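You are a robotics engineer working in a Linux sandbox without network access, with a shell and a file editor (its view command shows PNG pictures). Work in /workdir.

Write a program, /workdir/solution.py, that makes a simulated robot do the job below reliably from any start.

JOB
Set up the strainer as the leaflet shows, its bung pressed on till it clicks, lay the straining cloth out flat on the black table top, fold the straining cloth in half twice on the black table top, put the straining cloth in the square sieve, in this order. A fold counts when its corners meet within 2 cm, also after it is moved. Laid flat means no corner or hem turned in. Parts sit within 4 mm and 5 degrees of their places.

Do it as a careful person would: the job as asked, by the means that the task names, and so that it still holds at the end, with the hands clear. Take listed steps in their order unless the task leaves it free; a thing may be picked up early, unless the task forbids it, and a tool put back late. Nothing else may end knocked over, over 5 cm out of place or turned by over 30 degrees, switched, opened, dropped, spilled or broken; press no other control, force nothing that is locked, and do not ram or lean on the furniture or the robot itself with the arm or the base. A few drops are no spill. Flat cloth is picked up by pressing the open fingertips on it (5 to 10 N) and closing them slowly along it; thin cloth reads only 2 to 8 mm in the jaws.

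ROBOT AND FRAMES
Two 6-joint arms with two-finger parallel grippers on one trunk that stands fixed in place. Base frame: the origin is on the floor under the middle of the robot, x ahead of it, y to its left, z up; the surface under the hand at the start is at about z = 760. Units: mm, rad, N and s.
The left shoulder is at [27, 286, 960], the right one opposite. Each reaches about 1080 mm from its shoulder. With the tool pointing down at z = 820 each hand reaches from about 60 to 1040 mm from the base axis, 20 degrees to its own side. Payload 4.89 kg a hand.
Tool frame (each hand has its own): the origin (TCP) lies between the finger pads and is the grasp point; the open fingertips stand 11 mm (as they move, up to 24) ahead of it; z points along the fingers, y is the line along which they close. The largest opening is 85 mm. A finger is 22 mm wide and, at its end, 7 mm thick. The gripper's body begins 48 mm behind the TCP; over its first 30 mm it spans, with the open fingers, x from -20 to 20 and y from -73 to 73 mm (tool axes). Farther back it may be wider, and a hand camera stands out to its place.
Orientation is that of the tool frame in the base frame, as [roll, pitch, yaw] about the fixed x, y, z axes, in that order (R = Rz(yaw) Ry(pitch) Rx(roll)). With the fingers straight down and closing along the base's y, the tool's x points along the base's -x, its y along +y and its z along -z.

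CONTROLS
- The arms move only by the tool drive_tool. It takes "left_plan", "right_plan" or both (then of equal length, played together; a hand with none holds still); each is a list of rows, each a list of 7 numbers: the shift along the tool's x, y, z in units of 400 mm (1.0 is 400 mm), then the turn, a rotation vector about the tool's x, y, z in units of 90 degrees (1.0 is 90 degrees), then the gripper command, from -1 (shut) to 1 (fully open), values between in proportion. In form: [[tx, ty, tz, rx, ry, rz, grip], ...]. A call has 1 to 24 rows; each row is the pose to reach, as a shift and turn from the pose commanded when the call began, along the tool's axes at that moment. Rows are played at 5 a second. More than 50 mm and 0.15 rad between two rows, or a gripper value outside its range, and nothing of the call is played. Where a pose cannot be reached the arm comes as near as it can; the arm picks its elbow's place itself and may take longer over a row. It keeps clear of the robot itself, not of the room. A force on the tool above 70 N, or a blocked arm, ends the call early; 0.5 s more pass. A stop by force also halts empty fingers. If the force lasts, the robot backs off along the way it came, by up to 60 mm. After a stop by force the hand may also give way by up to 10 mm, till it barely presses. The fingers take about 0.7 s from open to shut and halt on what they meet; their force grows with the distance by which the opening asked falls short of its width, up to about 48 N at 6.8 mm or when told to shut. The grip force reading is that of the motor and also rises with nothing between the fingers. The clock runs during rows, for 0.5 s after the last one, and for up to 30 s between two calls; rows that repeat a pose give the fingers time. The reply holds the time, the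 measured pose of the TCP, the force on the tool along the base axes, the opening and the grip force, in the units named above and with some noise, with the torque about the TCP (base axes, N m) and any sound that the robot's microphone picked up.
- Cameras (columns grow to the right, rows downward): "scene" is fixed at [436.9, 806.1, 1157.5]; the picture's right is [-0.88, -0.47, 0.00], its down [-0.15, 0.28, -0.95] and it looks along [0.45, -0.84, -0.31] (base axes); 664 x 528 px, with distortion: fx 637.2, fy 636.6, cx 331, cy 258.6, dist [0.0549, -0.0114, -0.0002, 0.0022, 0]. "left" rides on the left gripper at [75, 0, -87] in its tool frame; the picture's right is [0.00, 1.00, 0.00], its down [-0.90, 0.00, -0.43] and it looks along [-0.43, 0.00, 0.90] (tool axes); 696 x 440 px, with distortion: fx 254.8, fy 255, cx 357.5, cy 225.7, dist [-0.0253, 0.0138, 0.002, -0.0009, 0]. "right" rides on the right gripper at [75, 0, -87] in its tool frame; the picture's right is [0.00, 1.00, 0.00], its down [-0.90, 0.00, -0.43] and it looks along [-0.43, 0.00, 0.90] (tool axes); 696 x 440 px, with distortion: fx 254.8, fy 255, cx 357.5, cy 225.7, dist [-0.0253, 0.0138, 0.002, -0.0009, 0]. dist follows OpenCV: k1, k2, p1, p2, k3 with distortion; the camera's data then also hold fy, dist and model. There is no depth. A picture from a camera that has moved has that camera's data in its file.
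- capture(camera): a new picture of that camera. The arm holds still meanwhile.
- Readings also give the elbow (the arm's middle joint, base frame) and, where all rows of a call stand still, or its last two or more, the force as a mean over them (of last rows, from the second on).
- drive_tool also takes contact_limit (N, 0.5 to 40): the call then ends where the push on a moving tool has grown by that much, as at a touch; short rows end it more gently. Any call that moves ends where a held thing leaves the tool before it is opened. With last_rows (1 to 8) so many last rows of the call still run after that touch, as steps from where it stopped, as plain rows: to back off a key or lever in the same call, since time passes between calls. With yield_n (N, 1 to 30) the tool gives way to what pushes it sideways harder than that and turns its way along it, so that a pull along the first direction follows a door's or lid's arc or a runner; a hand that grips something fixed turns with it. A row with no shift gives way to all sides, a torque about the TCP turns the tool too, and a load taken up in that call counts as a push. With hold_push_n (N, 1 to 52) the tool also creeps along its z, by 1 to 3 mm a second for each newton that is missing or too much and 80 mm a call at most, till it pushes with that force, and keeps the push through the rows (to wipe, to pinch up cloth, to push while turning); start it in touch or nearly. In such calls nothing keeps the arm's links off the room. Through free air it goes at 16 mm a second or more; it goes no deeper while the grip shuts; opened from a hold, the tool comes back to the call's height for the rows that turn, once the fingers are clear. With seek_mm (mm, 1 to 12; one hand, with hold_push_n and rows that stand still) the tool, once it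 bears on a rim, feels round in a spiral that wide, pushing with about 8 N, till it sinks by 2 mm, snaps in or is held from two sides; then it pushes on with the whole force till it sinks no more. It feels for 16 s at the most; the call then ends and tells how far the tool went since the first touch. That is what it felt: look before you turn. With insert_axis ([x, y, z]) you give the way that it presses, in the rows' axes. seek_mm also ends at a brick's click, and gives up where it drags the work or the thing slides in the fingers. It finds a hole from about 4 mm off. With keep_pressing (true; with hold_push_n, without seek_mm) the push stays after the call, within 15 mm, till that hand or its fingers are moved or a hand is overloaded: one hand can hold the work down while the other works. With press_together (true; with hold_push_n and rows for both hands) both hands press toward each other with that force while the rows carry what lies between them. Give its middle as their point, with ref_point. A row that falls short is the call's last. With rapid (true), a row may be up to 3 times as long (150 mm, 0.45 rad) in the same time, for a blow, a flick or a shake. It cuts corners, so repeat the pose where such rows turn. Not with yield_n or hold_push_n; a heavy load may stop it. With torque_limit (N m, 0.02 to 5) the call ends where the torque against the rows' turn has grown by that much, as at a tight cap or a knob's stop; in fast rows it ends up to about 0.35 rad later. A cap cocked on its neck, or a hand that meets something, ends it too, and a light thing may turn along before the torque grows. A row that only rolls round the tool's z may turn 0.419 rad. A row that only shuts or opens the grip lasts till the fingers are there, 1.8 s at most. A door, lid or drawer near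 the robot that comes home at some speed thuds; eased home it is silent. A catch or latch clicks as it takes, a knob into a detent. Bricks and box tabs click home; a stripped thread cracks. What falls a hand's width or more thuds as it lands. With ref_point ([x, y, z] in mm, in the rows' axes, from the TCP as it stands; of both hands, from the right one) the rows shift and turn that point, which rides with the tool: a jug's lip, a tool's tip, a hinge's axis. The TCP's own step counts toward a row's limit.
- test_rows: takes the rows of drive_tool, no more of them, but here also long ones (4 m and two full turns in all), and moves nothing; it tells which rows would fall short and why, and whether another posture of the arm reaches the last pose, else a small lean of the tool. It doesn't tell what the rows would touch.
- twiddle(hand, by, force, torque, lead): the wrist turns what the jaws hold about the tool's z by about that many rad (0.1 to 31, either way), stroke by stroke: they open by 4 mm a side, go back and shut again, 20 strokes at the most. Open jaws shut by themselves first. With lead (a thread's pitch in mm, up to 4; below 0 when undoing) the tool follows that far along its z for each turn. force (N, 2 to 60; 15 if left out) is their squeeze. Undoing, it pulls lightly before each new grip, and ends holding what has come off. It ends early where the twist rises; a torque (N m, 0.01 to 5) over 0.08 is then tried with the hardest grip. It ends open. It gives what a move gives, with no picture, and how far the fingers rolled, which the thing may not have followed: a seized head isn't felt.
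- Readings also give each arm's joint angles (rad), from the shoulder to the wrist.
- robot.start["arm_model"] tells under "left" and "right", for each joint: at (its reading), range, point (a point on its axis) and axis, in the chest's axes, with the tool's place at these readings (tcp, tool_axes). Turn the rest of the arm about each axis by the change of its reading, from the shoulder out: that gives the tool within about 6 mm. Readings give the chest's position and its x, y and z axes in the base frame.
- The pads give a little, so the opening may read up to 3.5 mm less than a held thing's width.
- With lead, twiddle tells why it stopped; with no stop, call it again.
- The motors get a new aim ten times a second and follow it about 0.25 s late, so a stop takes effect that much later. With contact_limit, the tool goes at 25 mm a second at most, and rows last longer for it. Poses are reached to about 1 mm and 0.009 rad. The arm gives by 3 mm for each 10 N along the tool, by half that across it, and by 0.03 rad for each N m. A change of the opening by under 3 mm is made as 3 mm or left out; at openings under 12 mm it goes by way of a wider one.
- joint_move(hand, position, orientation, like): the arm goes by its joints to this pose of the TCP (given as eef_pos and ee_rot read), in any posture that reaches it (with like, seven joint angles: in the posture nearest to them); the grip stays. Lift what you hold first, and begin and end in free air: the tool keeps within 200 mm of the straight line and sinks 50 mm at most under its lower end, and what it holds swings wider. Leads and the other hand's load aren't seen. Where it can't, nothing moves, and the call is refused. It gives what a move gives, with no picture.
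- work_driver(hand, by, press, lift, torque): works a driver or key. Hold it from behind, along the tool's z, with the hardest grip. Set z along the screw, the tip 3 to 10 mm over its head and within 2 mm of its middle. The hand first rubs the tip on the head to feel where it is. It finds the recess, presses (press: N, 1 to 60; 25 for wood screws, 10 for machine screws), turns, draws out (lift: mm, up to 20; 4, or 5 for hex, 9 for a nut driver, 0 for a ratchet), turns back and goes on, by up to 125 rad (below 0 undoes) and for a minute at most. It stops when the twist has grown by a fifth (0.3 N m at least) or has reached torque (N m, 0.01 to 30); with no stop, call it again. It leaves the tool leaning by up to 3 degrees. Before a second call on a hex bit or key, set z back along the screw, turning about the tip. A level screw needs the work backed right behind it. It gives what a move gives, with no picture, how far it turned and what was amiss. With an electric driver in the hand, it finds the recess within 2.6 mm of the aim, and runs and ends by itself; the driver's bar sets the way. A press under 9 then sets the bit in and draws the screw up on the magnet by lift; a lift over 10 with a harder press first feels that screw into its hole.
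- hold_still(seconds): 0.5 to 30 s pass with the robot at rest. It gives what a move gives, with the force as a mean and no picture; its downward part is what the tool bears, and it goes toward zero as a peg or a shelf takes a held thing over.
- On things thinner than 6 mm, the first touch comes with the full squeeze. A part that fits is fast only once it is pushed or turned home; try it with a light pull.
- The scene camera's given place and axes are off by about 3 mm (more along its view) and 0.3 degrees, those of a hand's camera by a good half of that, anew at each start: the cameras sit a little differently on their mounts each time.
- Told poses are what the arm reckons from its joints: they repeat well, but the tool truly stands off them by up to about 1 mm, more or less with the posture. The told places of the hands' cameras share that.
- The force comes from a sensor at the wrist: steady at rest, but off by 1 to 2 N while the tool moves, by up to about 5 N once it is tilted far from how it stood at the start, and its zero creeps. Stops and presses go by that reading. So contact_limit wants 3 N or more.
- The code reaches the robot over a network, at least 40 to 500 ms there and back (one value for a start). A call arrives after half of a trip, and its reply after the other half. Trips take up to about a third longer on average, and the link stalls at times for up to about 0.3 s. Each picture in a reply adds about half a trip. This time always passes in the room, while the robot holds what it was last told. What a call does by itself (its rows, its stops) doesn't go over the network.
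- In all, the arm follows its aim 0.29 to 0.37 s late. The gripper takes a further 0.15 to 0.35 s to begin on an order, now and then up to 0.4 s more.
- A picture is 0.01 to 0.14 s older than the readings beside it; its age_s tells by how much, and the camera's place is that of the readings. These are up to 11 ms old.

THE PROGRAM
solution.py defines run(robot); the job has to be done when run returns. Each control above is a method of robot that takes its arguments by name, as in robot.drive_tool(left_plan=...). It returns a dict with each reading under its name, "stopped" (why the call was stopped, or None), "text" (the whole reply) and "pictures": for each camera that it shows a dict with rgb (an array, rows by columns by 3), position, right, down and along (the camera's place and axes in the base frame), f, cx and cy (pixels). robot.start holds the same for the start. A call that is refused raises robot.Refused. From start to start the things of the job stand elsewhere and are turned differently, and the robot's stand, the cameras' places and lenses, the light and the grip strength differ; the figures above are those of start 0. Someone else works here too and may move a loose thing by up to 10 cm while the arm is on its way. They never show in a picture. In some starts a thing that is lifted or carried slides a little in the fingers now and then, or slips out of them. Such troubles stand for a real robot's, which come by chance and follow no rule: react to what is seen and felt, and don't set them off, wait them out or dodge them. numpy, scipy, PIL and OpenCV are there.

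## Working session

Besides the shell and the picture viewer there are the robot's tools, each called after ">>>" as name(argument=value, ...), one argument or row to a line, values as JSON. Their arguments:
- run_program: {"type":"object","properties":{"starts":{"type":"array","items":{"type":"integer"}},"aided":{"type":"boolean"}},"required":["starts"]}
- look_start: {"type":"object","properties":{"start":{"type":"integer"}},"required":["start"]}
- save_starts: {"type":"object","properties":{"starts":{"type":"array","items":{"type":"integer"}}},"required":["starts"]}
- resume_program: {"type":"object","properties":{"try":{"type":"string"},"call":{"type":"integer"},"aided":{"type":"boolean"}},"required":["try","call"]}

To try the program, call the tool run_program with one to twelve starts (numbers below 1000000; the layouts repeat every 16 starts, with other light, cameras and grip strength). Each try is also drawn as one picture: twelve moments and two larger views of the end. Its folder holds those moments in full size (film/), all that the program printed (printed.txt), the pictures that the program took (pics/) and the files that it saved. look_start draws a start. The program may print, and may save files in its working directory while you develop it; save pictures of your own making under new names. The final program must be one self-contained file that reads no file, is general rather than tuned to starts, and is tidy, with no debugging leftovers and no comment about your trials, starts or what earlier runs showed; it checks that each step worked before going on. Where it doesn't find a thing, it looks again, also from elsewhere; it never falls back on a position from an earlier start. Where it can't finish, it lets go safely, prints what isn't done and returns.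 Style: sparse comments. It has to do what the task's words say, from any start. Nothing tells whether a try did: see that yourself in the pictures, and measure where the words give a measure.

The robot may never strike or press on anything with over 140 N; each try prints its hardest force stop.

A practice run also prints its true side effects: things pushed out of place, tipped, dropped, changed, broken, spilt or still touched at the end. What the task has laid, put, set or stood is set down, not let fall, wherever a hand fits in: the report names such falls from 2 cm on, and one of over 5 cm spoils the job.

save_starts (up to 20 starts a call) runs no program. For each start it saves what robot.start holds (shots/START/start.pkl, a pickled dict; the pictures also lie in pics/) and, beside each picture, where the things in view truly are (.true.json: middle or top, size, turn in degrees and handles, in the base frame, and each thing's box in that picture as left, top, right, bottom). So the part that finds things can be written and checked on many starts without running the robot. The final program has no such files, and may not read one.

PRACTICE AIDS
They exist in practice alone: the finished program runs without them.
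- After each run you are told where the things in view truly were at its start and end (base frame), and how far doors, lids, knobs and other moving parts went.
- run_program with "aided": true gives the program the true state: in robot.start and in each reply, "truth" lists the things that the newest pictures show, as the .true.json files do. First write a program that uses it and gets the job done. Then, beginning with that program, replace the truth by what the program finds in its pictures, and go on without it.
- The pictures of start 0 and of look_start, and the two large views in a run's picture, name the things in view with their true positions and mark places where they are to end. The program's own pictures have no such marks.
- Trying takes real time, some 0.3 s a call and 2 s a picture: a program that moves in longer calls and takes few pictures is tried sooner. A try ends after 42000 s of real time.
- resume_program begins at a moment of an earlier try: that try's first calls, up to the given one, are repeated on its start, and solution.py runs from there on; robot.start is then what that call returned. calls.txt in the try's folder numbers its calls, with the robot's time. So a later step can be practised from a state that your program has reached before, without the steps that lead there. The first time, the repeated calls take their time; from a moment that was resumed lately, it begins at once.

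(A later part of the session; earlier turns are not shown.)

```bash
cd /workdir && cat dev/h_cloth.py
```

```text
# ---------------------------------------------------------------- the cloth

def on_tips(tip, R, opening=0.0):
    """The tool's position with the lowest edge of its fingertips at the height of tip, about that point."""
    return tip - R[:, 2] * tip_length(opening) + UP * (11 * abs(R[2, 0]) + (8 + opening / 2) * abs(R[2, 1]))


@dataclass
class Spot:
    """Where to pinch. The fingers close across the ridge, and the one on the side of still stays in place."""

    place: np.ndarray
    ridge: np.ndarray
    opening: float
    hem: np.ndarray = None
    still: np.ndarray = None
    cost: float = 0.0
    slant: np.ndarray = (0.0, 0.0, 0.0)
    hand: str = None


@dataclass
class Runway:
    """Where the cloth's middle is to lie, the direction in which it is drawn there, and the hands' last lean."""

    score: float
    centre: np.ndarray
    way: np.ndarray
    lean: float


class Job(Strainer):
    """Spreads the cloth, folds it twice and lays it in the sieve."""

    def __init__(self, robot):
        super().__init__(robot)
        self.folds = self.setbacks = self.near_misses = self.stalls = 0
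        self.smoothed = self.widest = self.allowance = 0.0
        self.held, self.brushed = [], False
        self.spots, self.stills = {}, {}
        self.crease, self.near_sieve = np.zeros(3), False
        self.rng = np.random.default_rng(0)
        self.cloth = np.array([600.0, 50.0, TABLE])

    # ------------------------------------------------------------ looking

    def outline_in(self, views):
        zones = [self.table.zone(v, ("board",)) for v in views]
        outline = Outline.find(views, zones, [cloth_mask(v, zone) for v, zone in zip(views, zones)], self.cloth)
        if outline is not None:
            self.cloth = at(outline.middle, TABLE)
            self.table.mark("cloth", outline.points, CLOTH_HEAP)
        return outline

    def see_cloth(self):
        """The cloth's outline from above, through both hands' cameras."""
        arms = self.arms
        for attempt in range(4):
            aim = self.cloth
            poses = {h: arms.eye_pose(h, aim + [0, s * 115, 0], 0.0, 440, 95) for h, s in zip(HANDS, (1, -1))}
            poses = {h: pose or arms.home(h) for h, pose in poses.items()}
            arms.move_all({h: arms.route(h, *pose, 85.0) for h, pose in poses.items()})
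            _S["tag"] = "see"
            outline = self.outline_in([arms.look(h) for h in HANDS])
            if outline is None:
                self.cloth = np.array([600.0, 50.0, TABLE])
                self.outline_in(self.overview(self.rng.uniform(-40, 40)))
            elif not outline.cut.any() or norm(self.cloth - aim) < 30 or attempt == 3:
                return outline
        raise Mishap("the cloth can't be seen on the table")

    # ------------------------------------------------------------ moves

    def ground(self, q):
        board = morph(self.table.things["board"][0], cv2.MORPH_DILATE, 8)
        return TABLE + RAIL_HEIGHT * float(self.table.grid.value(board, q)[0])

    def poses_over(self, hand, spot, heights):
        arms, points = self.arms, gripper_points(spot.opening)
        place = spot.place + UP * (self.ground(spot.place) - TABLE)
        for flip, lean in itertools.product((0, np.pi), (0, 0.15, 0.3, -0.15, -0.3)):
            R = turn(spot.slant) @ down(bearing(spot.ridge) + flip, lean)
            p = on_tips(place, R, spot.opening)
            if arms.slack(hand, p, R) > 0 and arms.clearance(p, R, points, heights) > -1:
                strain = abs(wrap(heading_of(R) - arms.azimuth(hand, p, R))) + 3 * abs(lean) + norm((p - arms.base[hand])[:2]) / 50
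                yield hand, p, R, spot, spot.cost + strain + 5 * (spot.hand == OTHER[hand])

    def reach_for(self, *plans, hands=HANDS, within=()):
        """Brings the hands over the cloth by the first plan that works. A plan gives each hand some spots to choose from."""
        arms = self.arms
        heights = self.table.heights(("cloth", "board", *within), 8)
        for plan in plans:
            options = [option for order in itertools.permutations(hands, len(plan)) for option in itertools.product(*(
                [pose for spot in spots for pose in self.poses_over(hand, spot, heights)] for hand, spots in zip(order, plan)))]
            costs = [sum(cost for *_, cost in option) + self.rng.normal() * self.setbacks for option in options]
            for option in (options[k] for k in np.argsort(costs)[:300]):
                poses = {hand: (p, R) for hand, p, R, *_ in option}
                if len(poses) == 1:
                    arms.give_way(OTHER[option[0][0]], option[0][1])
                if arms.gap({hand: (p + self.shift(spot, R, spot.opening), R) for hand, p, R, spot, _ in option}) < ARM_GAP:
                    continue
                ways = {hand: arms.route(hand, p + UP * 60, R, spot.opening) for hand, p, R, spot, _ in option}
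                if arms.reaches({hand: way + [(poses[hand][0] + UP * 10,)] for hand, way in ways.items()}):
                    log("plan", [k for k, q in enumerate(plans) if q is plan], [(hand, spot.place[:2].round(), spot.cost) for hand, _, _, spot, _ in option])
                    arms.move_all(ways)
                    self.spots = {hand: spot for hand, _, _, spot, _ in option}
                    self.stills = {hand: R.T @ self.shift(spot, R, 1) for hand, _, R, spot, _ in option}
                    return poses
        raise Mishap("no way to reach the cloth")

    @staticmethod
    def shift(spot, R, closed):
        """How the hand moves while the fingers close by so much."""
        return np.zeros(3) if spot.still is None else R[:, 1] * np.sign(R[:, 1] @ spot.still) * closed / 2

    def touch(self, poses):
        self.arms.move_all({h: [(p + UP * 14, R)] for h, (p, R) in poses.items()}, 25.0)
        self.arms.move_all({h: [(p - UP * 8, R)] for h, (p, R) in poses.items()}, 4.0, contact_limit=4)

    def press(self, openings, force):
        """Runs each hand's fingers through some openings while their tips bear on the cloth."""
        arms, paths = self.arms, {}
        for hand, steps in openings.items():
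            p, R = arms.pos(hand), arms.rot(hand)
            closed = steps[0] - np.r_[steps[0], steps[:-1]]
            # Rows that don't move would each wait for the fingers.
            paths[hand] = [(p + R @ self.stills[hand] * closed[k] + R[:, 0] * 0.3 * (k % 2) * (k < len(steps) - 2), R, opening)
                           for k, opening in enumerate(steps)]
        arms.play(paths, hold_push_n=force)

    def pinch(self, poses, layers=1):
        arms = self.arms
        self.touch(poses)
        for _ in range(4):
            first = {h: min(self.spots[h].opening, round(arms.width(h) + 2)) for h in poses}
            closing = np.arange(max(first.values()) - 4, 12.5, -4)
            try:
                self.press({h: np.minimum([85] * 4 + list(closing) + [0] * 5, first[h] * (first[h] > 12)) for h in poses}, 7)
                arms.move_all({h: [(arms.pos(h) + UP * 10,)] for h in poses})
                break
            except Slipped:
                continue
        log("pinched", [(h, arms.width(h)) for h in poses])
        if not all(arms.holds(h) and arms.width(h) > (layers - 1) * TWO_LAYERS for h in poses):
            self.unpinch(poses)
            raise Mishap("the fingers didn't get hold of the cloth")

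    def check_hold(self, hands):
        if not all(self.arms.holds(h) for h in hands):
            raise Slipped("the cloth isn't in the fingers")

    def unpinch(self, hands, force=4):
        """Sets a pinch down and opens it along the table, which takes its pleat out."""
        arms = self.arms
        widest = {h: max(self.spots[h].opening + 4, 44) for h in hands}
        opening = np.arange(13, max(widest.values()), 4.0)
        with suppress(Slipped):
            arms.move_all({h: [(arms.pos(h) - UP * 25,)] for h in hands}, 4.0, contact_limit=4)
            self.press({h: np.minimum([0] * 3 + list(opening) + [85] * 3, widest[h]) for h in hands}, force)
        if min(arms.width(h) for h in hands) < 40:
            arms.play({h: [(arms.pos(h), arms.rot(h), widest[h])] * 3 for h in hands})
        arms.move_all({h: [(arms.pos(h) + UP * 70,)] for h in hands}, 15.0)

    def runways(self, size, lead_in, yaws, near=(520.0, 30.0), leans=(0.0,)):
        """Places for laying down a rectangle, the best first."""
        table, grid = self.table, self.table.grid
        free = table.room(("cloth",)).astype(np.float32)
        tall = table.heights(("cloth", "board"), 10) > TABLE
        unsafe = tall | ~table.top & (grid.xy[..., 0] > table.edge + 20)
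        cost = 0.05 * np.linalg.norm(grid.xy - near, axis=2)
        half = norm(size) / 2 + max(lead_in, 50) + grid.step
        window = Grid((-half, -half), (half, half), grid.step)

        def share(mask, ahead, yaw, length, width):
            kernel = window.polygon(square(toward(yaw) * ahead, yaw, length, width))
            return cv2.filter2D(mask.astype(np.float32), -1, kernel / kernel.sum())

        found = []
        for k, yaw in enumerate(yaws):
            body = window.polygon(square((0, 0), yaw, *size)).astype(np.uint8)
            score = np.minimum(cv2.erode(free, body), 45) - 600 * share(free == 0, 0, yaw, *size) - cost - 2 * k
            score -= 60 * share(unsafe, -(size[0] + lead_in) / 2, yaw, lead_in, size[1])
            score -= 200 * share(tall, size[0] / 2 - 20, yaw, 90, size[1] + 40) + 900 * share(tall, 0, yaw, *size)
            for lean in leans:
                wrists = square(toward(yaw) * (size[0] / 2 - 14 + 266 * np.sin(lean)), yaw, 0, size[1] - 50)
                room = np.min([np.linalg.norm(grid.xy + w - base[:2], axis=2) for w in wrists[1:3] for base in self.arms.base.values()], 0)
                total = score - 3 * np.maximum(BODY_CLEAR + 12 - room, 0) - 70 * (leans[0] - lean)
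                for _ in range(6):
                    cell = np.unravel_index(np.argmax(total), grid.shape)
                    found.append(Runway(total[cell], at(grid.place(cell), TABLE), toward(yaw), lean))
                    total[np.linalg.norm(grid.xy - grid.place(cell), axis=2) < 18] = -np.inf
        return sorted(found, key=lambda runway: -runway.score)

    def apart(self, tips, uprights, lean=0.0):
        """Poses on these fingertips, leaning away from each other by so much."""
        poses = {}
        for hand in HANDS:
            R = turn(np.cross(UP, unit(at(tips[hand] - tips[OTHER[hand]], 0))) * lean) @ uprights[hand]
            poses[hand] = on_tips(tips[hand], R), R
        return poses

    def spaced(self, stages):
        """Waypoints through stages of (fingertips, rotations), with the least lean that keeps the arms apart."""
        for lean in (0, 0.1, 0.2, 0.3, 0.4):
            poses = [self.apart(*stage, lean) for stage in stages]
            if min(self.arms.gap(pose) for pose in poses) > ARM_GAP:
                break
        return {hand: [pose[hand] for pose in poses] for hand in HANDS}

    def hang_pair(self, start, way, most):
        """Lifts the cloth to hang from both hands at start, taut and across the way. Returns their grips."""
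        arms = self.arms
        span = norm(arms.tip("left") - arms.tip("right")) - 8
        middle = (arms.tip("left") + arms.tip("right")) / 2
        line = unit(at(arms.tip("left") - arms.tip("right"), 0))
        across = np.cross(UP, way) * np.sign(np.cross(UP, way)[1])
        swing = wrap(bearing(across) - bearing(line))
        swings = {}
        for h, s in zip(HANDS, (1, -1)):
            now, there = arms.azimuth(h, arms.pos(h), arms.rot(h)), arms.azimuth(h, start + s * across * 100, down())
            twist = wrap(heading_of(arms.rot(h)) - now) + wrap(now - there)
            swings[h] = np.clip(twist + swing + wrap(bearing(-s * line) - bearing(self.spots[h].hem)), -2.6, 2.6) - twist

        def stage(carried, lifted, turned, span):
            centre = at(middle + (start - middle) * carried, middle[2] + (start[2] - middle[2]) * lifted)
            return ({h: centre + s * turn(UP * swing * turned) @ line * span / 2 for h, s in zip(HANDS, (1, -1))},
                    {h: down(heading_of(arms.rot(h)) + swings[h] * turned) for h in HANDS})

        early = np.interp(middle[0] - start[0], [100, 250], [0, 0.4])
        shares = (early, 0.6, 0), (0.5, 0.8, 0.25), (0.7, 1, 0.5), (0.85, 1, 0.75), (1, 1, 1)
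        taut = stage(1, 1, 1, max(most, span + 20))
        ways = self.spaced([stage(*share, span) for share in shares] + [taut])
        arms.move_all({h: way[:-1] for h, way in ways.items()}, 20.0)
        self.check_hold(HANDS)
        arms.move_all({h: way[-1:] for h, way in ways.items()}, 3.0, contact_limit=3.5)
        span = norm(arms.tip("left") - arms.tip("right")) - 6
        log("span", span)
        peek(self, "hang")
        return {h: (s * across * span / 2, taut[1][h]) for h, s in zip(HANDS, (1, -1))}

    @staticmethod
    def swing(hang):
        """Stages (behind its end, height) of a lay that swings the cloth back first, so that no hem is tucked under."""
        back, top = 0.73 * hang + 98, 1.1 * hang + 21
        return [(0.46 * hang + 36, top), (back, top), (back, top), (back - 105, top - 85),
                (0.45 * hang - 30, 0.75 * hang - 68), (0.15 * hang + 12, 0.2 * hang), (0, 5)]

    @staticmethod
    def over_edge(hang, edge):
        """Stages of a lay that draws the cloth in over the table's edge, which lies so far behind its end."""
        return [(edge - 170, hang + 26), (edge + 45, hang + 26), (edge + 45, hang - 80), (edge - 150, 95), (55, 42), (0, 5)]

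    def lay(self, grips, runways, lead, stages, first_lean, rapid=True):
        """Lays the hanging cloth on the best runway along which the hands stay clear of things. They end so far beyond its middle."""
        arms = self.arms
        heights, points = self.table.heights(("cloth",), 6), gripper_points(46)
        heights[heights <= TABLE] -= 20
        for scale, runway in sorted(itertools.product((1, 0.85, 0.7), runways), key=lambda o: -o[1].score - 250 * o[0]):
            end, steps = runway.centre + runway.way * lead, stages(runway)
            spin = turn(UP * wrap(bearing(runway.way) - bearing(runways[0].way)))
            leans = np.interp(range(len(steps)), [2, len(steps) - 1], [first_lean, runway.lean])
            ways = self.spaced([({h: end - runway.way * behind + UP * height + spin @ offset * scale for h, (offset, _) in grips.items()},
                                 {h: turn(np.cross(UP, runway.way) * lean) @ spin @ R for h, (_, R) in grips.items()})
                                for (behind, height), lean in zip(steps, leans)])
            if all(min(arms.clearance(*pose, points, heights) for pose in way) > 0 and arms.slack(h, *way[-1]) > -4
                   for h, way in ways.items()):
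                break
        else:
            raise Mishap("no room to lay the cloth down")
        log("lay", end[:2].round(), runway.way[:2], scale, round(runways[0].score - runway.score), runway.lean)
< truncated lines 273-368 >
...* 50, None, 20.0)] for h in HANDS}, 10.0)

    def smooth(self, corners):
        """Strokes opposite corners apart with the fingertips."""
        arms = self.arms
        for a, b in ((corners[0], corners[2]), (corners[1], corners[3])):
            d = at(unit(b - a), 0)
            pull = np.clip((CLOTH_SIDE * np.sqrt(2) - norm(b - a)) / 2 + 4, 6, 18)
            poses = self.reach_for([[Spot(at(q, TABLE) + e * 32, d, 0.0)] for q, e in ((a, d), (b, -d))])
            self.touch(poses)
            outward = {h: unit(at(arms.pos(h) - arms.pos(OTHER[h]), 0)) for h in HANDS}
            arms.play({h: [(arms.pos(h) + outward[h] * x, arms.rot(h), 0.0) for x in np.r_[0, 0, np.arange(0, pull + 1, 3)]]
                       for h in HANDS}, hold_push_n=4)
            self.lift_off()

    def turn_out(self, corner, opposite, depth):
        """One hand pins the cloth. The other sweeps just over it, turns back a tip folded in so deep, and pats its crease."""
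        arms = self.arms
        d = at(unit(corner - opposite), 0)
        start = Spot(at(corner, TABLE) - d * (2 * depth + 26), np.cross(UP, d), 0.0)
        pins = [Spot(at(opposite, TABLE) + d * x, ridge, 0.0) for x in (60, 120) for ridge in (d, start.ridge)]
        self.touch(self.reach_for([[start], pins]))
        hand = next(h for h in HANDS if self.spots[h] is start)
        p, pin = arms.pos(hand), arms.pos(OTHER[hand]) - UP * 1.2
        stops = [(p + d * x + UP * z,) for x, z in ((0, 2.5), (depth + 31, 2.5), (depth + 31, -1.5), (depth + 31, -1.5))]
        arms.move_all({hand: stops, OTHER[hand]: [(pin,)] * len(stops)}, 5.0)
        self.lift_off()

    def best_pair(self, outline, corners):
        """The two corners most likely to be the ends of one hem, anticlockwise, and how likely that is.

        A hem from which the cloth can be drawn over the table's edge is preferred, for that brushes out what is tucked under."""
        def merit(a, b):
            arc, sag = outline.between(a, b)
            shape = np.interp(norm(a.tip - b.tip), [120, 220, 325, 350], [0, 1, 1, 0]) * np.interp(sag, [14, 60], [1, 0.3])
            return shape * np.interp(arc, [180, 275, 298, 335, 380], [0.2, 0.35, 1, 1, 0.4]) * (a.quality + 0.06) * (b.quality + 0.06)

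        def preference(pair):
            return merit(*pair) * np.interp(unit(pair[1].tip - pair[0].tip)[1], [-0.6, -0.3], [0.3, 1])

        pair = max(((a, b) for a, b in itertools.permutations(corners, 2) if outline.steps(a, b) > 0), key=preference, default=None)
        return pair, merit(*pair) if pair else 0.0

    def spread(self, outline):
        """One round of work on a cloth that isn't flat yet. Rounds that gain nothing make the next ones try other ways."""
        corners, blunt, _ = outline.quad()
        shortest, area = side_lengths(corners).min(), outline.area / CLOTH_SIDE ** 2
        if shortest > max(272, self.smoothed + 4) and area > 0.86 and blunt.max() < 10.5:
            self.smoothed = shortest
            log("ACT smooth")
            return self.smooth(corners)
        k = int(np.argmax(blunt))
        if self.brushed and shortest > 295 and 8 < blunt[k] < 22 and corners[k, 0] < self.cloth[0]:
            self.brushed, self.allowance = False, 2.0
            log("ACT sweep")
            return self.turn_out(corners[k], corners[k - 2], blunt[k])
        found = outline.corners()
        if not found:
            raise Mishap("no corner of the cloth shows")
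        if not self.widest - 0.2 < area < self.widest + 0.05:
            self.widest, self.stalls = area, 0
        elif not self.setbacks:
            self.widest, self.stalls = max(self.widest, area), self.stalls + 1
        doubled = self.stalls > 0 and area < 0.7
        for c in found:
            c.quality *= np.exp(self.rng.normal() * 0.15 * (1 + 3 * self.setbacks + min(self.stalls, 4)))
            if any(norm(c.tip - q[:2]) < 45 for q in self.held):
                c.quality *= 0.3 if doubled else 1 if self.stalls else 2
        self.smoothed, self.allowance, self.brushed = 0.0, 0.0, False

        pair, merit = self.best_pair(outline, found)
        corner, hem = max(((c, outline.hem(c, s)) for c in found for s in (1, -1)),
                          key=lambda o: o[0].quality * min(norm(o[1][-1] - o[0].tip), 240))
        log("corners", [(c.tip.astype(int).tolist(), round(c.quality, 2)) for c in found], merit, norm(hem[-1] - corner.tip))
        plans = []
        if merit > 0.03:
            shallow = doubled and not self.setbacks
            plans.append([self.corner_spots(c, k, HANDS[1 - k], shallow) for k, c in enumerate(pair)])
        if corner.quality > 0.15 and norm(hem[-1] - corner.tip) > 110 + 25 * self.setbacks:
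            plans.append(self.hem_spots(corner, hem))
        log("ACT", ("pair" if merit > 0.03 else "hem" if plans else "bulge") + f" st{self.stalls}", len(plans))
        corner = max(found, key=lambda c: (c.quality + 0.02) * norm(c.tip - outline.middle))
        plans += [self.hem_spots(corner, outline.to_bulge(corner, self.rng)) for _ in range(3)]
        single = [[Spot(at(c.tip, TABLE) + c.inward * 30, c.inward, 40, cost=-5 * c.quality) for c in found]]
        poses = self.reach_for(*([single] if self.stalls % 5 == 4 else plans + [single]))
        self.pinch(poses)
        self.held = []
        if len(poses) == 1:
            return self.draw_out(*poses)
        # Drawn toward the side on which its held hem lies, the cloth keeps the same face up.
        left, right = (self.spots[h].place[:2] for h in HANDS)
        self.lay_sheet(bool(cross(left - right, (left + right) / 2 - outline.points.mean(0)) > 0))

    # ------------------------------------------------------------ folding

    def fold(self, corners, k, opening):
        """Pinches the middles of sides k and k + 2, lifts the cloth so that it hangs doubled, and lays it down."""
        arms = self.arms
        a, b = ((corners[i] + corners[(i + 1) % 4]) / 2 for i in (k, k + 2))
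        d = at(unit(b - a), 0)
        self.pinch(self.reach_for([[Spot(at(q, TABLE) + e * 22, e, opening, e)] for q, e in ((a, d), (b, -d))]), self.folds + 1)
        yaws = np.pi + np.radians([0, 10, -10, 20, -20, -30])
        runways = self.runways((CLOTH_SIDE / 2 + 24, norm(b - a)), 60, yaws, (500.0, 60.0), (0.7, 0.55, 0.4, 0.25))
        best, lead = runways[0], CLOTH_SIDE / 4 - 0.38 * opening
        stages = self.swing(CLOTH_SIDE / 2 + 6 - opening / 2)
        grips = self.hang_pair(best.centre + best.way * (lead - stages[0][0]) + UP * stages[0][1], best.way, norm(b - a) - 20)
        self.folds += 1
        self.lay(grips, runways, lead, lambda runway: stages, 0.1)
        arms.play({h: [(arms.pos(h), arms.rot(h), x) for x in (14, 26, 26)] for h in HANDS})
        back = self.crease * (0.45 * opening + 8)
        arms.move_all({h: [(arms.pos(h) + back + UP * 12,), (arms.pos(h) + back + self.crease * 10 + UP * 85, R, 44.0)]
                       for h, (_, R) in grips.items()}, 12.0)

    # ------------------------------------------------------------ into the sieve

    def sieve_floor(self):
        return self.sieve[:3] - UP * (SIEVE_HEIGHT - SIEVE_WALL)

    def check_sieve(self):
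        """Follows a shift of the whole strainer, and seats the sieve anew if it has been unseated."""
        before, pose = self.sieve, self.measure_sieve("left", self.sieve)
        if abs(pose[2] - before[2]) < 4 and norm(pose[4:6]) < 0.03:
            self.sieve = pose
            self.set_pan(self.pan + np.r_[pose[:2] - before[:2], wrap(pose[3] - before[3], np.pi / 2)])
        else:
            self.sieve, self.sighting = None, pose
            self.persist("the sieve", self.fit_sieve_step, 8)

    def scoop(self, place, inward):
        """A fresh fold stands a little off the table. A slanted finger slides under it, and the jaws shut on its faces."""
        arms = self.arms
        ridge = np.cross(inward, UP)
        poses = self.reach_for(*([[Spot(place - inward * 6, ridge, 26, slant=ridge * slant)]] for slant in (0.9, 0.75, 0.6)), hands=["left"])
        self.touch(poses)
        arms.move("left", arms.pos("left") + UP * 0.8 + inward * (30 + 3 * self.setbacks), step=4.0)
        arms.play({"left": [(arms.pos("left") + inward * k / 2, arms.rot("left"), w) for k, w in enumerate((20, 14, 0, 0, 0))]})
        log("pinched", arms.width("left"))
        self.check_hold(["left"])

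    def way_into_sieve(self, heading):
        """A direction, near the heading, and poses that draw the hanging cloth in over the rim so that it trails out flat."""
        arms, options = self.arms, []
        heights = self.table.heights(("cloth", "sieve", "pan", "walls"), 25)
        points = np.vstack([gripper_points(30), box_corners((-80, 0, 80), (-20, 20), (165,))])
        stages = [(-135, 205, 0), (-135, 144, 0), (-60, 132, 0), (20, 74, 0), (52, 27, 0.15), (60, 11, 0.2)]
        for way in (toward(self.sieve[3] + k * np.pi / 2) for k in range(4)):
            swing, path = wrap(bearing(way) - heading), []
            for along, height, slant in stages:
                R = turn(np.cross(UP, way) * slant) @ down(heading_of(arms.rot("left")) + swing)
                path.append((on_tips(self.sieve_floor() + way * along + UP * height, R), R))
            slack = min(arms.slack("left", *pose) for pose in path)
            clear = min(arms.clearance(*pose, points, heights) for pose in path[:2])
            options.append((min(slack, 50) + min(clear, 0) - 10 * abs(swing), way, path))
        return max(options, key=lambda option: option[0])[1:]

    def put_in_sieve(self, corners):
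        arms = self.arms
        k = self.crease_side(corners)
        along = at(unit(corners[k] - corners[k - 1]), 0)
        inward = np.cross(UP, along)
        arms.park("right")
        self.scoop(at((corners[k - 1] + corners[k]) / 2, TABLE) + along * (0, 10, -10)[self.setbacks % 3], inward)
        peek(self, "scooped")
        self.near_sieve = True
        way, path = self.way_into_sieve(bearing(-inward))
        upright = down(heading_of(arms.rot("left")))
        arms.move("left", on_tips(arms.tip("left") + inward * 100 + UP * 175, upright), upright, step=12.0)
        peek(self, "lifted")
        arms.move_all({"left": [(at(arms.pos("left"), path[0][0][2]),), path[0]]}, 22.0)
        arms.rest(1.0)
        self.check_hold(["left"])
        arms.move_all({"left": path[1:]}, 10.0)
        self.check_hold(["left"])
        self.crease = way
        arms.play({"left": [(arms.pos("left") + way * 7, arms.rot("left"), 14.0)] * 3})
        arms.move("left", arms.pos("left") + UP * 80, step=8.0)

    def outline_in_sieve(self):
        """The outline of whatever cloth shows within the sieve's rim, or None."""
        _S["tag"] = "sieve"
        view = self.arms.inspect("left", self.sieve[:3], bearing(self.sieve[:3] - self.arms.base["left"]), 290, 75)
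        rim = np.c_[square(self.sieve, self.sieve[3], SIEVE_SIDE - 4), np.full(4, self.sieve[2])]
        zone = cv2.fillConvexPoly(np.zeros_like(view.clear), view.project(rim).astype(np.int32), 1) > 0
        pale = morph((view.tint(1) < 0.1) & (view.grey > 0.4 * np.percentile(view.grey[zone], 95)), cv2.MORPH_OPEN, 2)
        return Outline.find([view], [zone], [pale], self.sieve, self.sieve_floor()[2] + 6)

    def take_from_sieve(self, outline):
        offset = (outline.points.mean(0) - self.sieve[:2]) @ turn(UP * self.sieve[3])[:2, :2]
        spot = self.sieve_floor() + turn(UP * self.sieve[3]) @ at(np.clip(offset, -50, 50), 0)
        self.pinch(self.reach_for([[Spot(spot, toward(self.sieve[3]), 56)]], hands=["left"], within=("sieve", "pan", "walls")))
        self.arms.move("left", self.arms.pos("left") + UP * 330, step=20.0)
        self.put_cloth_down()

    # ------------------------------------------------------------ judging

    def is_flat(self, outline):
        """Whether the outline is the cloth's full square. Each near miss makes the test a little less strict."""
        corners, blunt, stray = outline.quad()
        lack, leeway = CLOTH_SIDE - side_lengths(corners).min(), min(self.near_misses, 2)
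        flat = (lack < 8 + leeway and blunt.max() < 7 + leeway + self.allowance and stray < 11
                and abs(outline.area / CLOTH_SIDE ** 2 - 1.015) < 0.04 and outline.cut.mean() < 0.15)
        self.near_misses += lack < 18 and not flat
        return flat

    def is_folded(self, outline):
        """Whether the outline has the size that the folds give. A layer that juts out makes it larger."""
        corners, blunt, stray = outline.quad()
        k = self.crease_side(corners)
        excess = np.roll(side_lengths(corners), 1 - k) - np.array([1 / self.folds, 0.5] * 2) * CLOTH_SIDE
        blunt = np.roll(blunt, 1 - k)
        return (-12 < excess.min() and excess[0::2].max() < 14 and excess[1::2].max() < 7 + 3 * self.folds
                and blunt[:2].max() < 18 and blunt[2:].max() < 12 and stray < 13 and outline.cut.mean() < 0.08)

    def crease_side(self, corners):
        """The last fold runs from corner k - 1 to corner k."""
        return max(range(4), key=lambda k: (corners[k - 1] + corners[k]) @ self.crease[:2])

    def cloth_step(self):
        if self.near_sieve:
            outline = self.outline_in_sieve()
            if outline is not None:
                log("in sieve", side_lengths(outline.quad()[0]).round(), outline.area / (CLOTH_SIDE / 2) ** 2, outline.cut.mean(), outline.quad()[1:])
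                if self.folds == 2 and self.is_folded(outline):
                    return True
                self.folds = 0
                self.take_from_sieve(outline)
            self.near_sieve = False
        outline = self.see_cloth()
        corners, blunt, stray = outline.quad()
        sides = side_lengths(corners)
        log("quad", corners.round().tolist(), sides.round(), blunt.round(), round(stray, 1), round(outline.area / CLOTH_SIDE ** 2, 3), outline.cut.mean())
        if self.is_flat(outline):
            log("ACT fold 1")
            along = np.abs(np.diff(corners, axis=0)[:2, 0])
            self.folds, self.smoothed, self.widest, self.held = 0, 0.0, 0.0, []
            self.fold(corners, int(along[1] > along[0]), 38)
        elif self.folds == 1 and self.is_folded(outline):
            log("ACT fold 2")
            self.fold(corners, int(sides[1] + sides[3] > sides[0] + sides[2]), 72 + 4 * min(self.setbacks, 2))
            self.check_sieve()
        elif self.folds == 2 and self.setbacks < 4 and self.is_folded(outline):
            log("ACT transfer")
            self.put_in_sieve(corners)
        else:
            self.folds = 0
            self.spread(outline)
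        self.setbacks = 0
        return False

    def do_cloth(self):
        if "cloth" in self.table.things:
            self.cloth = at(self.table.grid.xy[self.table.things["cloth"][0]].mean(0), TABLE)
        self.persist("the cloth", self.cloth_step, CLOTH_ROUNDS)
```

```bash
cd /workdir && sed -n 270,372p dev/h_cloth.py
```

```text
        else:
            raise Mishap("no room to lay the cloth down")
        log("lay", end[:2].round(), runway.way[:2], scale, round(runways[0].score - runway.score), runway.lean)
        self.cloth, self.crease = runway.centre, runway.way
        arms.move_all({hand: way[:1] for hand, way in ways.items()}, 20.0)
        arms.rest(1.0)
        self.check_hold(HANDS)
        if rapid:
            arms.play(arms.rows({hand: way[1:-1] for hand, way in ways.items()}, 149.0, 0.44), rapid=True)
        else:
            arms.move_all({hand: way[1:-1] for hand, way in ways.items()}, 16.0)
        arms.move_all({hand: way[-1:] for hand, way in ways.items()}, 12.0)
        self.check_hold(HANDS)

    def draw_out(self, hand):
        """Draws the cloth out long from one hand, which brings a corner out at its far end."""
        arms = self.arms
        arms.move(OTHER[hand], at(arms.pos(OTHER[hand]), max(arms.pos(OTHER[hand])[2], TABLE + 150)), opening=50.0)
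        arms.park(OTHER[hand])
        side = 1 if hand == "left" else -1
        runway = self.runways((440, 200), 110, side * np.radians([120, 140, 100, 160, 80, 60]))[0]
        self.cloth, way = runway.centre, runway.way
        end, path = self.cloth + way * 170, []
        for behind, height, lean in ((490, 430, 0.8), (360, 350, 0.8), (32, 26, 0), (0, 6, 0)):
            R = turn(np.cross(UP, way) * lean) @ down(bearing(-way))
            path.append((on_tips(end - way * behind + UP * height, R), R))
        arms.move(hand, at((2 * arms.pos(hand) + path[0][0]) / 3, max(arms.pos(hand)[2], TABLE + 280)), step=25.0)
        arms.move_all({hand: path[:1]}, 25.0)
        self.check_hold([hand])
        arms.move_all({hand: path[1:]}, 18.0)
        self.unpinch([hand])

    def put_cloth_down(self):
        arms = self.arms
        hands = [h for h in HANDS if arms.holds(h)]
        if len(hands) == 1:
            self.draw_out(hands[0])
        elif hands:
            middle = (arms.tip("left") + arms.tip("right")) / 2
            offsets = {h: at(arms.tip(h) - middle, 0) for h in hands}
            self.cloth = self.runways(2 * np.abs(offsets["left"][:2]) + 160, 10, [0.0], middle[:2])[0].centre
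            arms.move_all({h: [(at(arms.pos(h) + self.cloth - middle, arms.pos(h)[2]),),
                               (on_tips(self.cloth + offsets[h] + UP * 20, arms.rot(h)),)] for h in hands}, 20.0)
            self.unpinch(hands)

    def recover(self):
        if self.sieve is not None:
            self.setbacks += 1
            try:
                self.arms.rest()
                self.put_cloth_down()
            except Mishap as mishap:
                print("while setting the cloth down:", mishap)
        super().recover()

    # ------------------------------------------------------------ spreading

    def corner_spots(self, corner, held, hand, shallow):
        """Pinches at a corner with their ridge along one of its hems, where the cloth folds most readily.

        A shallow pinch takes only the layer that juts out farthest."""
        hem, side = corner.hems[held], corner.hems[1 - held]
        deep = np.interp(corner.quality, [0.1, 0.4], [5, 0]) + min(self.setbacks, 2) * 3
        tip = at(corner.tip, TABLE)
        if shallow:
            return [Spot(tip + hem * 30 + side * 1, side, 36, hem, hem, hand=hand)]
        return [Spot(tip + hem * (25 + deep) + side * (14 + deep), side, 36 + deep, hem, hem, hand=hand),
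                Spot(tip + hem * (20 + deep) + side * (25 + deep), hem, 38 + deep, hem, cost=4, hand=hand)]

    def hem_spots(self, corner, hem):
        """Pinches at a corner and near the end of a stretch of the outline that begins there."""
        middle, d = fit_line(hem[-22:-4])
        side = np.array([-d[1], d[0]]) * np.sign(cross(hem[12] - hem[0], corner.inward))
        first = at(corner.tip, TABLE) + corner.inward * 30
        second = at(middle + d * max(0, 150 - norm(middle - corner.tip)) + side * 22, TABLE)
        line = unit(second - first)
        return [[Spot(first, line, 38, line)], [Spot(second, -line, 38, -line)]]

    def lay_sheet(self, inward):
        """Lays out what both hands have pinched, drawing it toward the robot or away from it."""
        yaws = np.pi * inward + np.radians([0, 8, -8, 16, -16, 25, -25])
        near = (520.0 if inward else self.table.edge + 230, 30.0)
        runways = self.runways((CLOTH_SIDE, CLOTH_SIDE), 80 if inward else 150, yaws, near)
        best, lead, hang = runways[0], CLOTH_SIDE / 2 - 14, CLOTH_SIDE - 18

        def stages(runway):
            return self.swing(hang) if inward else self.over_edge(hang, lead + (runway.centre[0] - self.table.edge) / runway.way[0])

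        behind, height = stages(best)[0]
        grips = self.hang_pair(best.centre + best.way * (lead - behind) + UP * height, best.way, 420)
        hang += np.clip(0.4 * (205 - 2 * norm(grips["left"][0])), 0, 50)
        self.lay(grips, runways, lead, stages, 0.3 if inward else 0.5, inward)
        tips = {h: self.arms.tip(h) for h in HANDS}
        self.held = [tips[h] + unit(tips[h] - tips[OTHER[h]]) * 30 for h in HANDS]
        self.brushed = not inward
        self.unpinch(HANDS)

    def lift_off(self):
        self.arms.move_all({h: [(self.arms.pos(h) + UP * 12,), (self.arms.pos(h) + UP * 50, None, 20.0)] for h in HANDS}, 10.0)

    def smooth(self, corners):
        """Strokes opposite corners apart with the fingertips."""
        arms = self.arms
```

```bash
cd /workdir && cat dev/a_head.py dev/e_arms.py dev/y_run.py
```

```text
"""Sets up the strainer, then spreads the straining cloth, folds it twice and puts it in the sieve."""
import itertools
from contextlib import suppress
from dataclasses import dataclass

import cv2
import numpy as np
from scipy import ndimage
from scipy.optimize import least_squares
from scipy.spatial.transform import Rotation

TABLE, TABLE_DEPTH = 760.0, 800.0
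HANDS = ("left", "right")
OTHER = {"left": "right", "right": "left"}
UP = np.array([0.0, 0.0, 1.0])
ARM_GAP, BODY_CLEAR = 30.0, 272.0
CAMERA_AT = np.array([75.0, 0.0, -87.0])
CAMERA_AXES = np.array([[0.0, 1.0, 0.0], [-0.9026, 0.0, -0.4305], [-0.4305, 0.0, 0.9026]])

PAN_SIDE, PAN_HEIGHT = 221.0, 60.0
NOTCHES, NOTCH_WIDTH, NOTCH_FLOOR = (-70.0, 0.0, 70.0), 13.4, 38.0
NIPPLE_TOP = 19.0
BAR_LENGTH, BAR_WIDTH, BAR_HEIGHT, HEAD_LENGTH, HEAD_WIDTH = 241.0, 11.0, 10.5, 8.0, 20.0
SIEVE_SIDE, SIEVE_HEIGHT, SIEVE_WALL, SIEVE_BITE = 208.0, 36.0, 4.0, 20.0
CLOTH_SIDE, CLOTH_HEAP, TWO_LAYERS, CLOTH_ROUNDS = 312.0, 75.0, 2.3, 60
BUNG_SIZE, BUNG_SEAT = 24.0, 18.5
BOARD_HEIGHT, RAIL_HEIGHT = 8.0, 16.0
BAR_ON_RAILS = TABLE + RAIL_HEIGHT + BAR_HEIGHT / 2


class GiveUp(Exception):
    """The job can't go on."""


class Mishap(Exception):
    """A step went wrong; it may be tried again after a new look."""


class PanMoved(Mishap):
    pass


class Slipped(Mishap):
    pass


# ---------------------------------------------------------------- geometry

def wrap(a, period=2 * np.pi):
    return (a + period / 2) % period - period / 2


def unit(v):
    return np.asarray(v, float) / max(np.linalg.norm(v), 1e-9)


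def norm(v):
    return float(np.linalg.norm(v))


def bearing(v):
    return float(np.arctan2(v[1], v[0]))


def toward(a):
    return np.array([np.cos(a), np.sin(a), 0.0])


def at(xy, z):
    return np.array([xy[0], xy[1], z], float)


def turn(rotvec):
    return Rotation.from_rotvec(rotvec).as_matrix()


def down(heading=0.0, lean=0.0, roll=0.0):
    """Fingers down with the camera behind them as seen along the heading.

    lean points the fingers along the heading, roll points them to its left."""
    return turn(UP * heading) @ turn([roll, 0, 0]) @ turn([0, -lean, 0]) @ np.diag([-1.0, 1.0, -1.0])


def heading_of(R):
    return bearing(R[:, 1]) - np.pi / 2


def tip_length(opening):
    return float(np.interp(opening, [0, 20, 40, 60, 85], [24.2, 24.2, 22.7, 19.0, 11.0]))


def square(centre, yaw, side, other=None):
    half = np.array([[1, 1], [-1, 1], [-1, -1], [1, -1]]) * [side / 2, (other or side) / 2]
    return np.asarray(centre, float)[:2] + half @ turn(UP * yaw)[:2, :2].T


def box_corners(x, y, z):
    return np.array([[a, b, c] for a in x for b in y for c in z], float)


# ---------------------------------------------------------------- the arms

def gripper_points(opening):
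    """Points on the skin of the gripper and its camera, in the tool's frame."""
    w, tip = opening / 2, tip_length(opening)
    layers = [(tip, 11, w, w + 7), (tip - 22, 12, w, w + 14), (tip - 44, 16, w, w + 26), (tip - 62, 20, 0, max(w + 31, 52))]
    points = [[x, s * y, z] for z, half, inner, outer in layers for s in (-1, 1)
              for x in (-half, 0, half) for y in np.linspace(inner, outer, 3)]
    ring = np.array([toward(a) for a in np.arange(12) * np.pi / 6])
    camera = box_corners((50, 75, 98), (-24, 0, 24), (-72, -115))
    return np.vstack([points, ring * 44 - UP * 75, ring * 46 - UP * 140, ring * 62 - UP * 200, camera])


class Arms:
    def __init__(self, robot, table):
        self.robot, self.table = robot, table
        self.now = robot.start
        self.asked = {h: 85.0 if self.width(h) > 83 else self.width(h) for h in HANDS}
        self.mount = {h: np.zeros(6) for h in HANDS}
        self.load = {h: np.zeros((0, 3)) for h in HANDS}
        self.sounds = ""
        chest = np.array(robot.start["chest position"], float)
        self.base = {h: chest + robot.start["arm_model"][h]["point"][0] for h in HANDS}

    def pos(self, hand):
        return np.array(self.now[hand + "_eef_pos"], float)

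    def rot(self, hand):
        return Rotation.from_euler("xyz", self.now[hand + "_ee_rot"]).as_matrix()

    def width(self, hand):
        return self.now[hand + "_gripper_width"]

    def holds(self, hand):
        squeezes = self.asked[hand] == 0 or self.now[hand + "_grasp_force"] > 8
        return squeezes and self.width(hand) > self.asked[hand] + 0.4

    def tip(self, hand):
        return self.pos(hand) + self.rot(hand)[:, 2] * tip_length(self.width(hand))

    def force(self, hand):
        return np.array(self.now[hand + "_ft_force"], float)

    def torque(self, hand):
        return np.array(self.now[hand + "_wrist_torque"], float)

    def look(self, camera):
        pic = self.robot.capture(camera=camera)["pictures"][camera]
        return View(pic, self.width(camera), self.mount[camera]) if camera in HANDS else View(pic)

    def rest(self, seconds=0.5):
        self.now = self.robot.hold_still(seconds=seconds)

    def azimuth(self, hand, p, R):
        """The direction of the arm's plane."""
        wrist = p - 242 * R[:, 2] - self.base[hand]
        aside = np.arcsin(min(133 / max(norm(wrist[:2]), 1), 1))
        return bearing(wrist) + (aside if hand == "left" else -aside)

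    def slack(self, hand, p, R):
        """How many mm, roughly, the pose lies within the arm's reach; below 0 if outside."""
        wrist = p - 242 * R[:, 2] - self.base[hand]
        azimuth = self.azimuth(hand, p, R)
        out, across = toward(azimuth), toward(azimuth + np.pi / 2)
        elbow_side = wrist - 100 * unit(np.cross(R[:, 2], across))
        span = np.hypot(elbow_side @ out, elbow_side[2])
        twist = abs(wrap(heading_of(R) - azimuth))
        return min(803 - span, span - 200, norm(wrist[:2]) - BODY_CLEAR, 400 * (2.9 - twist))

    def balls(self, hand, p, R):
        """The hand, wrist and forearm as balls: x, y, z and radius."""
        azimuth = self.azimuth(hand, p, R)
        out, across = toward(azimuth), toward(azimuth + np.pi / 2)
        wrist = p - 242 * R[:, 2]
        link = wrist - 104 * unit(np.cross(R[:, 2], across))
        cuff = link + across * (135 if hand == "left" else -135)
        reach = cuff - self.base[hand]
        rise = np.arctan2(reach[2], reach @ out) + np.arccos(min((norm(reach) ** 2 + 26961) / (850 * norm(reach)), 1))
        elbow = self.base[hand] + 425 * (out * np.cos(rise) + UP * np.sin(rise))
        camera = p + R @ CAMERA_AT
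        parts = [(p + R @ [0, 22, 0], p + R @ [0, -22, 0], 14), (p + R @ [0, 48, -55], p + R @ [0, -48, -55], 26),
                 (camera, camera, 24), (p - 95 * R[:, 2], wrist - 20 * R[:, 2], 43),
                 (wrist, link, 45), (link, cuff, 45), (cuff, elbow, 46)]
        return np.vstack([np.linspace(np.r_[a, r], np.r_[b, r], int(norm(b - a) / 25) + 2) for a, b, r in parts])

    def gap(self, poses):
        """The least distance between the arms; a hand without a pose stays where it is."""
        a, b = (self.balls(h, *poses.get(h, (self.pos(h), self.rot(h)))[:2]) for h in HANDS)
        return float((np.linalg.norm(a[:, None, :3] - b[:, :3], axis=2) - a[:, None, 3] - b[:, 3]).min())

    def least_gap(self, paths):
        return min(self.gap(dict(zip(paths, poses))) for poses in zip(*paths.values()))

    def clearance(self, p, R, points, heights):
        world = p + points @ R.T
        return float((world[:, 2] - self.table.grid.value(heights, world, TABLE)).min())

    def plans(self, paths):
        plans = {}
        for hand, path in paths.items():
            p0, R0, rotvec, rows = self.pos(hand), self.rot(hand), np.zeros(3), []
            for p, R, opening in path:
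                short = Rotation.from_matrix(R0.T @ R).as_rotvec()
                rotvec = min((short, short - 2 * np.pi * unit(short)), key=lambda v, last=rotvec: norm(v - last))
                rows.append(np.r_[R0.T @ (p - p0) / 400, rotvec / (np.pi / 2), np.clip(opening / 42.5 - 1, -1, 1)].tolist())
            plans[hand + "_plan"] = rows
        return plans

    def reaches(self, ways):
        """Whether the hands can go through these waypoints together."""
        paths = self.rows(ways, 40.0, 0.16)
        if self.least_gap(paths) < min(ARM_GAP - 6, self.gap({}) - 1):
            return False
        count = max(len(path) for path in paths.values())
        picks = np.unique(np.linspace(0, count - 1, 24).round().astype(int))
        try:
            reply = self.robot.test_rows(**self.plans({h: [path[k] for k in picks] for h, path in paths.items()}))
        except self.robot.Refused:
            return False
        return "fall short" not in reply["text"]

    def play(self, paths, **options):
        """Runs lists of (position, rotation, opening). True if a touch ended them."""
        count = max(len(path) for path in paths.values())
        for first in range(0, count, 24):
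            part = {hand: [path[min(k, len(path) - 1)] for k in range(first, min(first + 24, count))]
                    for hand, path in paths.items()}
            plans = self.plans(part)
            self.asked.update({hand: rows[-1][2] for hand, rows in part.items()})
            try:
                self.now = self.robot.drive_tool(**plans, **options)
            except self.robot.Refused as refusal:
                self.rest()
                raise Mishap(f"a move was refused: {refusal}")
            self.sounds += " ".join(line for line in self.now["text"].splitlines() if line.startswith("heard"))
            why = self.now["stopped"]
            if why and ("as much as was asked" in why or "seek_mm" in options):
                return True
            if why:
                raise (Slipped if "left the tool" in why else Mishap)(why)
            for hand, path in paths.items():
                goal = path[min(first + 24, len(path)) - 1][0]
                if any(key.startswith(hand + " hand out of reach") for key in self.now) and norm(self.pos(hand) - goal) > 10:
                    raise Mishap(f"the {hand} hand can't get there")
        return False

    def rows(self, ways, step, angle=0.13):
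        """Even rows through each hand's waypoints (position, rotation, opening); None keeps a value."""
        paths = {hand: [] for hand in ways}
        last = {hand: (self.pos(hand), self.rot(hand), self.asked[hand]) for hand in ways}
        for stage in zip(*ways.values()):
            legs, count = {}, 1
            for hand, way in zip(ways, stage):
                p0, R0, _ = last[hand]
                way = (*way, None, None)[:3]
                p, R, opening = (old if new is None else new for old, new in zip(last[hand], way))
                p = np.asarray(p, float)
                a0, a1 = self.azimuth(hand, p0, R0), self.azimuth(hand, p, R)
                swing = wrap(heading_of(R) - a1) - wrap(heading_of(R0) - a0) + wrap(a1 - a0)
                tilt = Rotation.from_matrix(R0.T @ turn(-UP * swing) @ R).as_rotvec()
                legs[hand], last[hand] = (p0, R0, p, swing, tilt, opening), (p, R, opening)
                count = max(count, norm(p - p0) / step, np.hypot(swing, norm(tilt)) / angle)
            count = int(np.ceil(count))
            for hand, (p0, R0, p, swing, tilt, opening) in legs.items():
                paths[hand] += [(p0 + (p - p0) * f, turn(UP * swing * f) @ R0 @ turn(tilt * f), opening)
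                                for f in np.arange(1, count + 1) / count]
        return paths

    def move_all(self, ways, step=44.0, **options):
        return self.play(self.rows(ways, step), **options)

    def move(self, hand, p=None, R=None, opening=None, step=44.0, **options):
        return self.move_all({hand: [(p, R, opening)]}, step, **options)

    def settle(self, hand, p, R):
        for _ in range(3):
            if norm(self.pos(hand) - p) < 0.45 and Rotation.from_matrix(R.T @ self.rot(hand)).magnitude() < 0.0025:
                return
            self.move(hand, p, R)

    def jaws(self, hand, opening):
        self.play({hand: [(self.pos(hand), self.rot(hand), opening)] * 3})

    def route(self, hand, p, R, opening=None, margin=18.0):
        """Waypoints up, across at the least height that clears everything, and down."""
        p0, R0 = self.pos(hand), self.rot(hand)
        opening = self.asked[hand] if opening is None else opening
        points = np.vstack([gripper_points(max(opening, self.width(hand))), self.load[hand]])
        heights = self.table.heights(margin=12)
        level = self.rows({hand: [(at(p, p0[2]), R)]}, 20.0)[hand]
        z = p0[2] + margin - min(self.clearance(q, Q, points, heights) for q, Q, _ in level + [(p0, R0, 0)])
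        if z <= min(p0[2], p[2]):
            return [(p0, R0), (p, R, opening), (p,)]
        return [(at(p0, max(z, p0[2])), R0), (at(p, max(z, p[2])), R, opening), (p,)]

    def travel(self, hand, p, R, opening=None, step=44.0):
        self.give_way(OTHER[hand], p)
        self.move_all({hand: self.route(hand, p, R, opening)}, step)
        if norm(self.pos(hand) - p) > 4:
            self.move(hand, p, R, step=step)
        if norm(self.pos(hand) - p) > 8:
            raise Mishap(f"the {hand} hand doesn't get to its place")

    def home(self, hand):
        return at(self.base[hand] + [380, 40 if hand == "left" else -40, 0], TABLE + 270), down()

    def park(self, hand):
        if norm(self.pos(hand) - self.home(hand)[0]) > 20:
            self.move_all({hand: self.route(hand, *self.home(hand), margin=40)})

    def give_way(self, hand, p):
        """Parks an idle hand that is near where the other one is going."""
        side = 1 if hand == "left" else -1
        inner = min(side * self.pos(hand)[1], side * self.base[hand][1])
        if not self.holds(hand) and inner - max(side * p[1], side * self.pos(OTHER[hand])[1]) < 330:
            self.park(hand)

    def eye_pose(self, hand, target, heading, height, ahead, lean=0.0):
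        """A pose with the camera so far over and behind the target, or as near to that as is safe."""
        heights, points = self.table.heights(margin=12), gripper_points(85)
        inward = unit(at(self.base[hand] - target, 0))
        for back in np.arange(0, 260, 15.0):
            R = down(heading, lean)
            p = target + UP * height - toward(heading) * ahead + inward * back - R @ CAMERA_AT
            if self.slack(hand, p, R) > 0 and self.clearance(p, R, points, heights) > 25:
                return p, R
        return None

    def inspect(self, hand, target, heading, height, ahead, opening=85.0):
        for change in (0, 0.5, -0.5, 1.0, -1.0, np.pi):
            pose = self.eye_pose(hand, np.asarray(target, float)[:3], heading + change, height, ahead)
            if pose is not None:
                self.travel(hand, *pose, opening)
                return self.look(hand)
        raise Mishap(f"the {hand} hand can't look there")



def run(robot):
    job = Job(robot)
    steps = [("press the bung on", job.do_bung), ("seat the bars", job.do_bars), ("seat the sieve", job.do_sieve),
             ("spread the cloth, fold it twice and put it in the sieve", job.do_cloth)]
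    try:
        while steps:
            steps[0][1]()
            del steps[0]
    except GiveUp as trouble:
        print(f"Stopped: {trouble}. Not done: {'; '.join(name for name, _ in steps)}.")
        job.recover()
    else:
        print("The job is done.")
```

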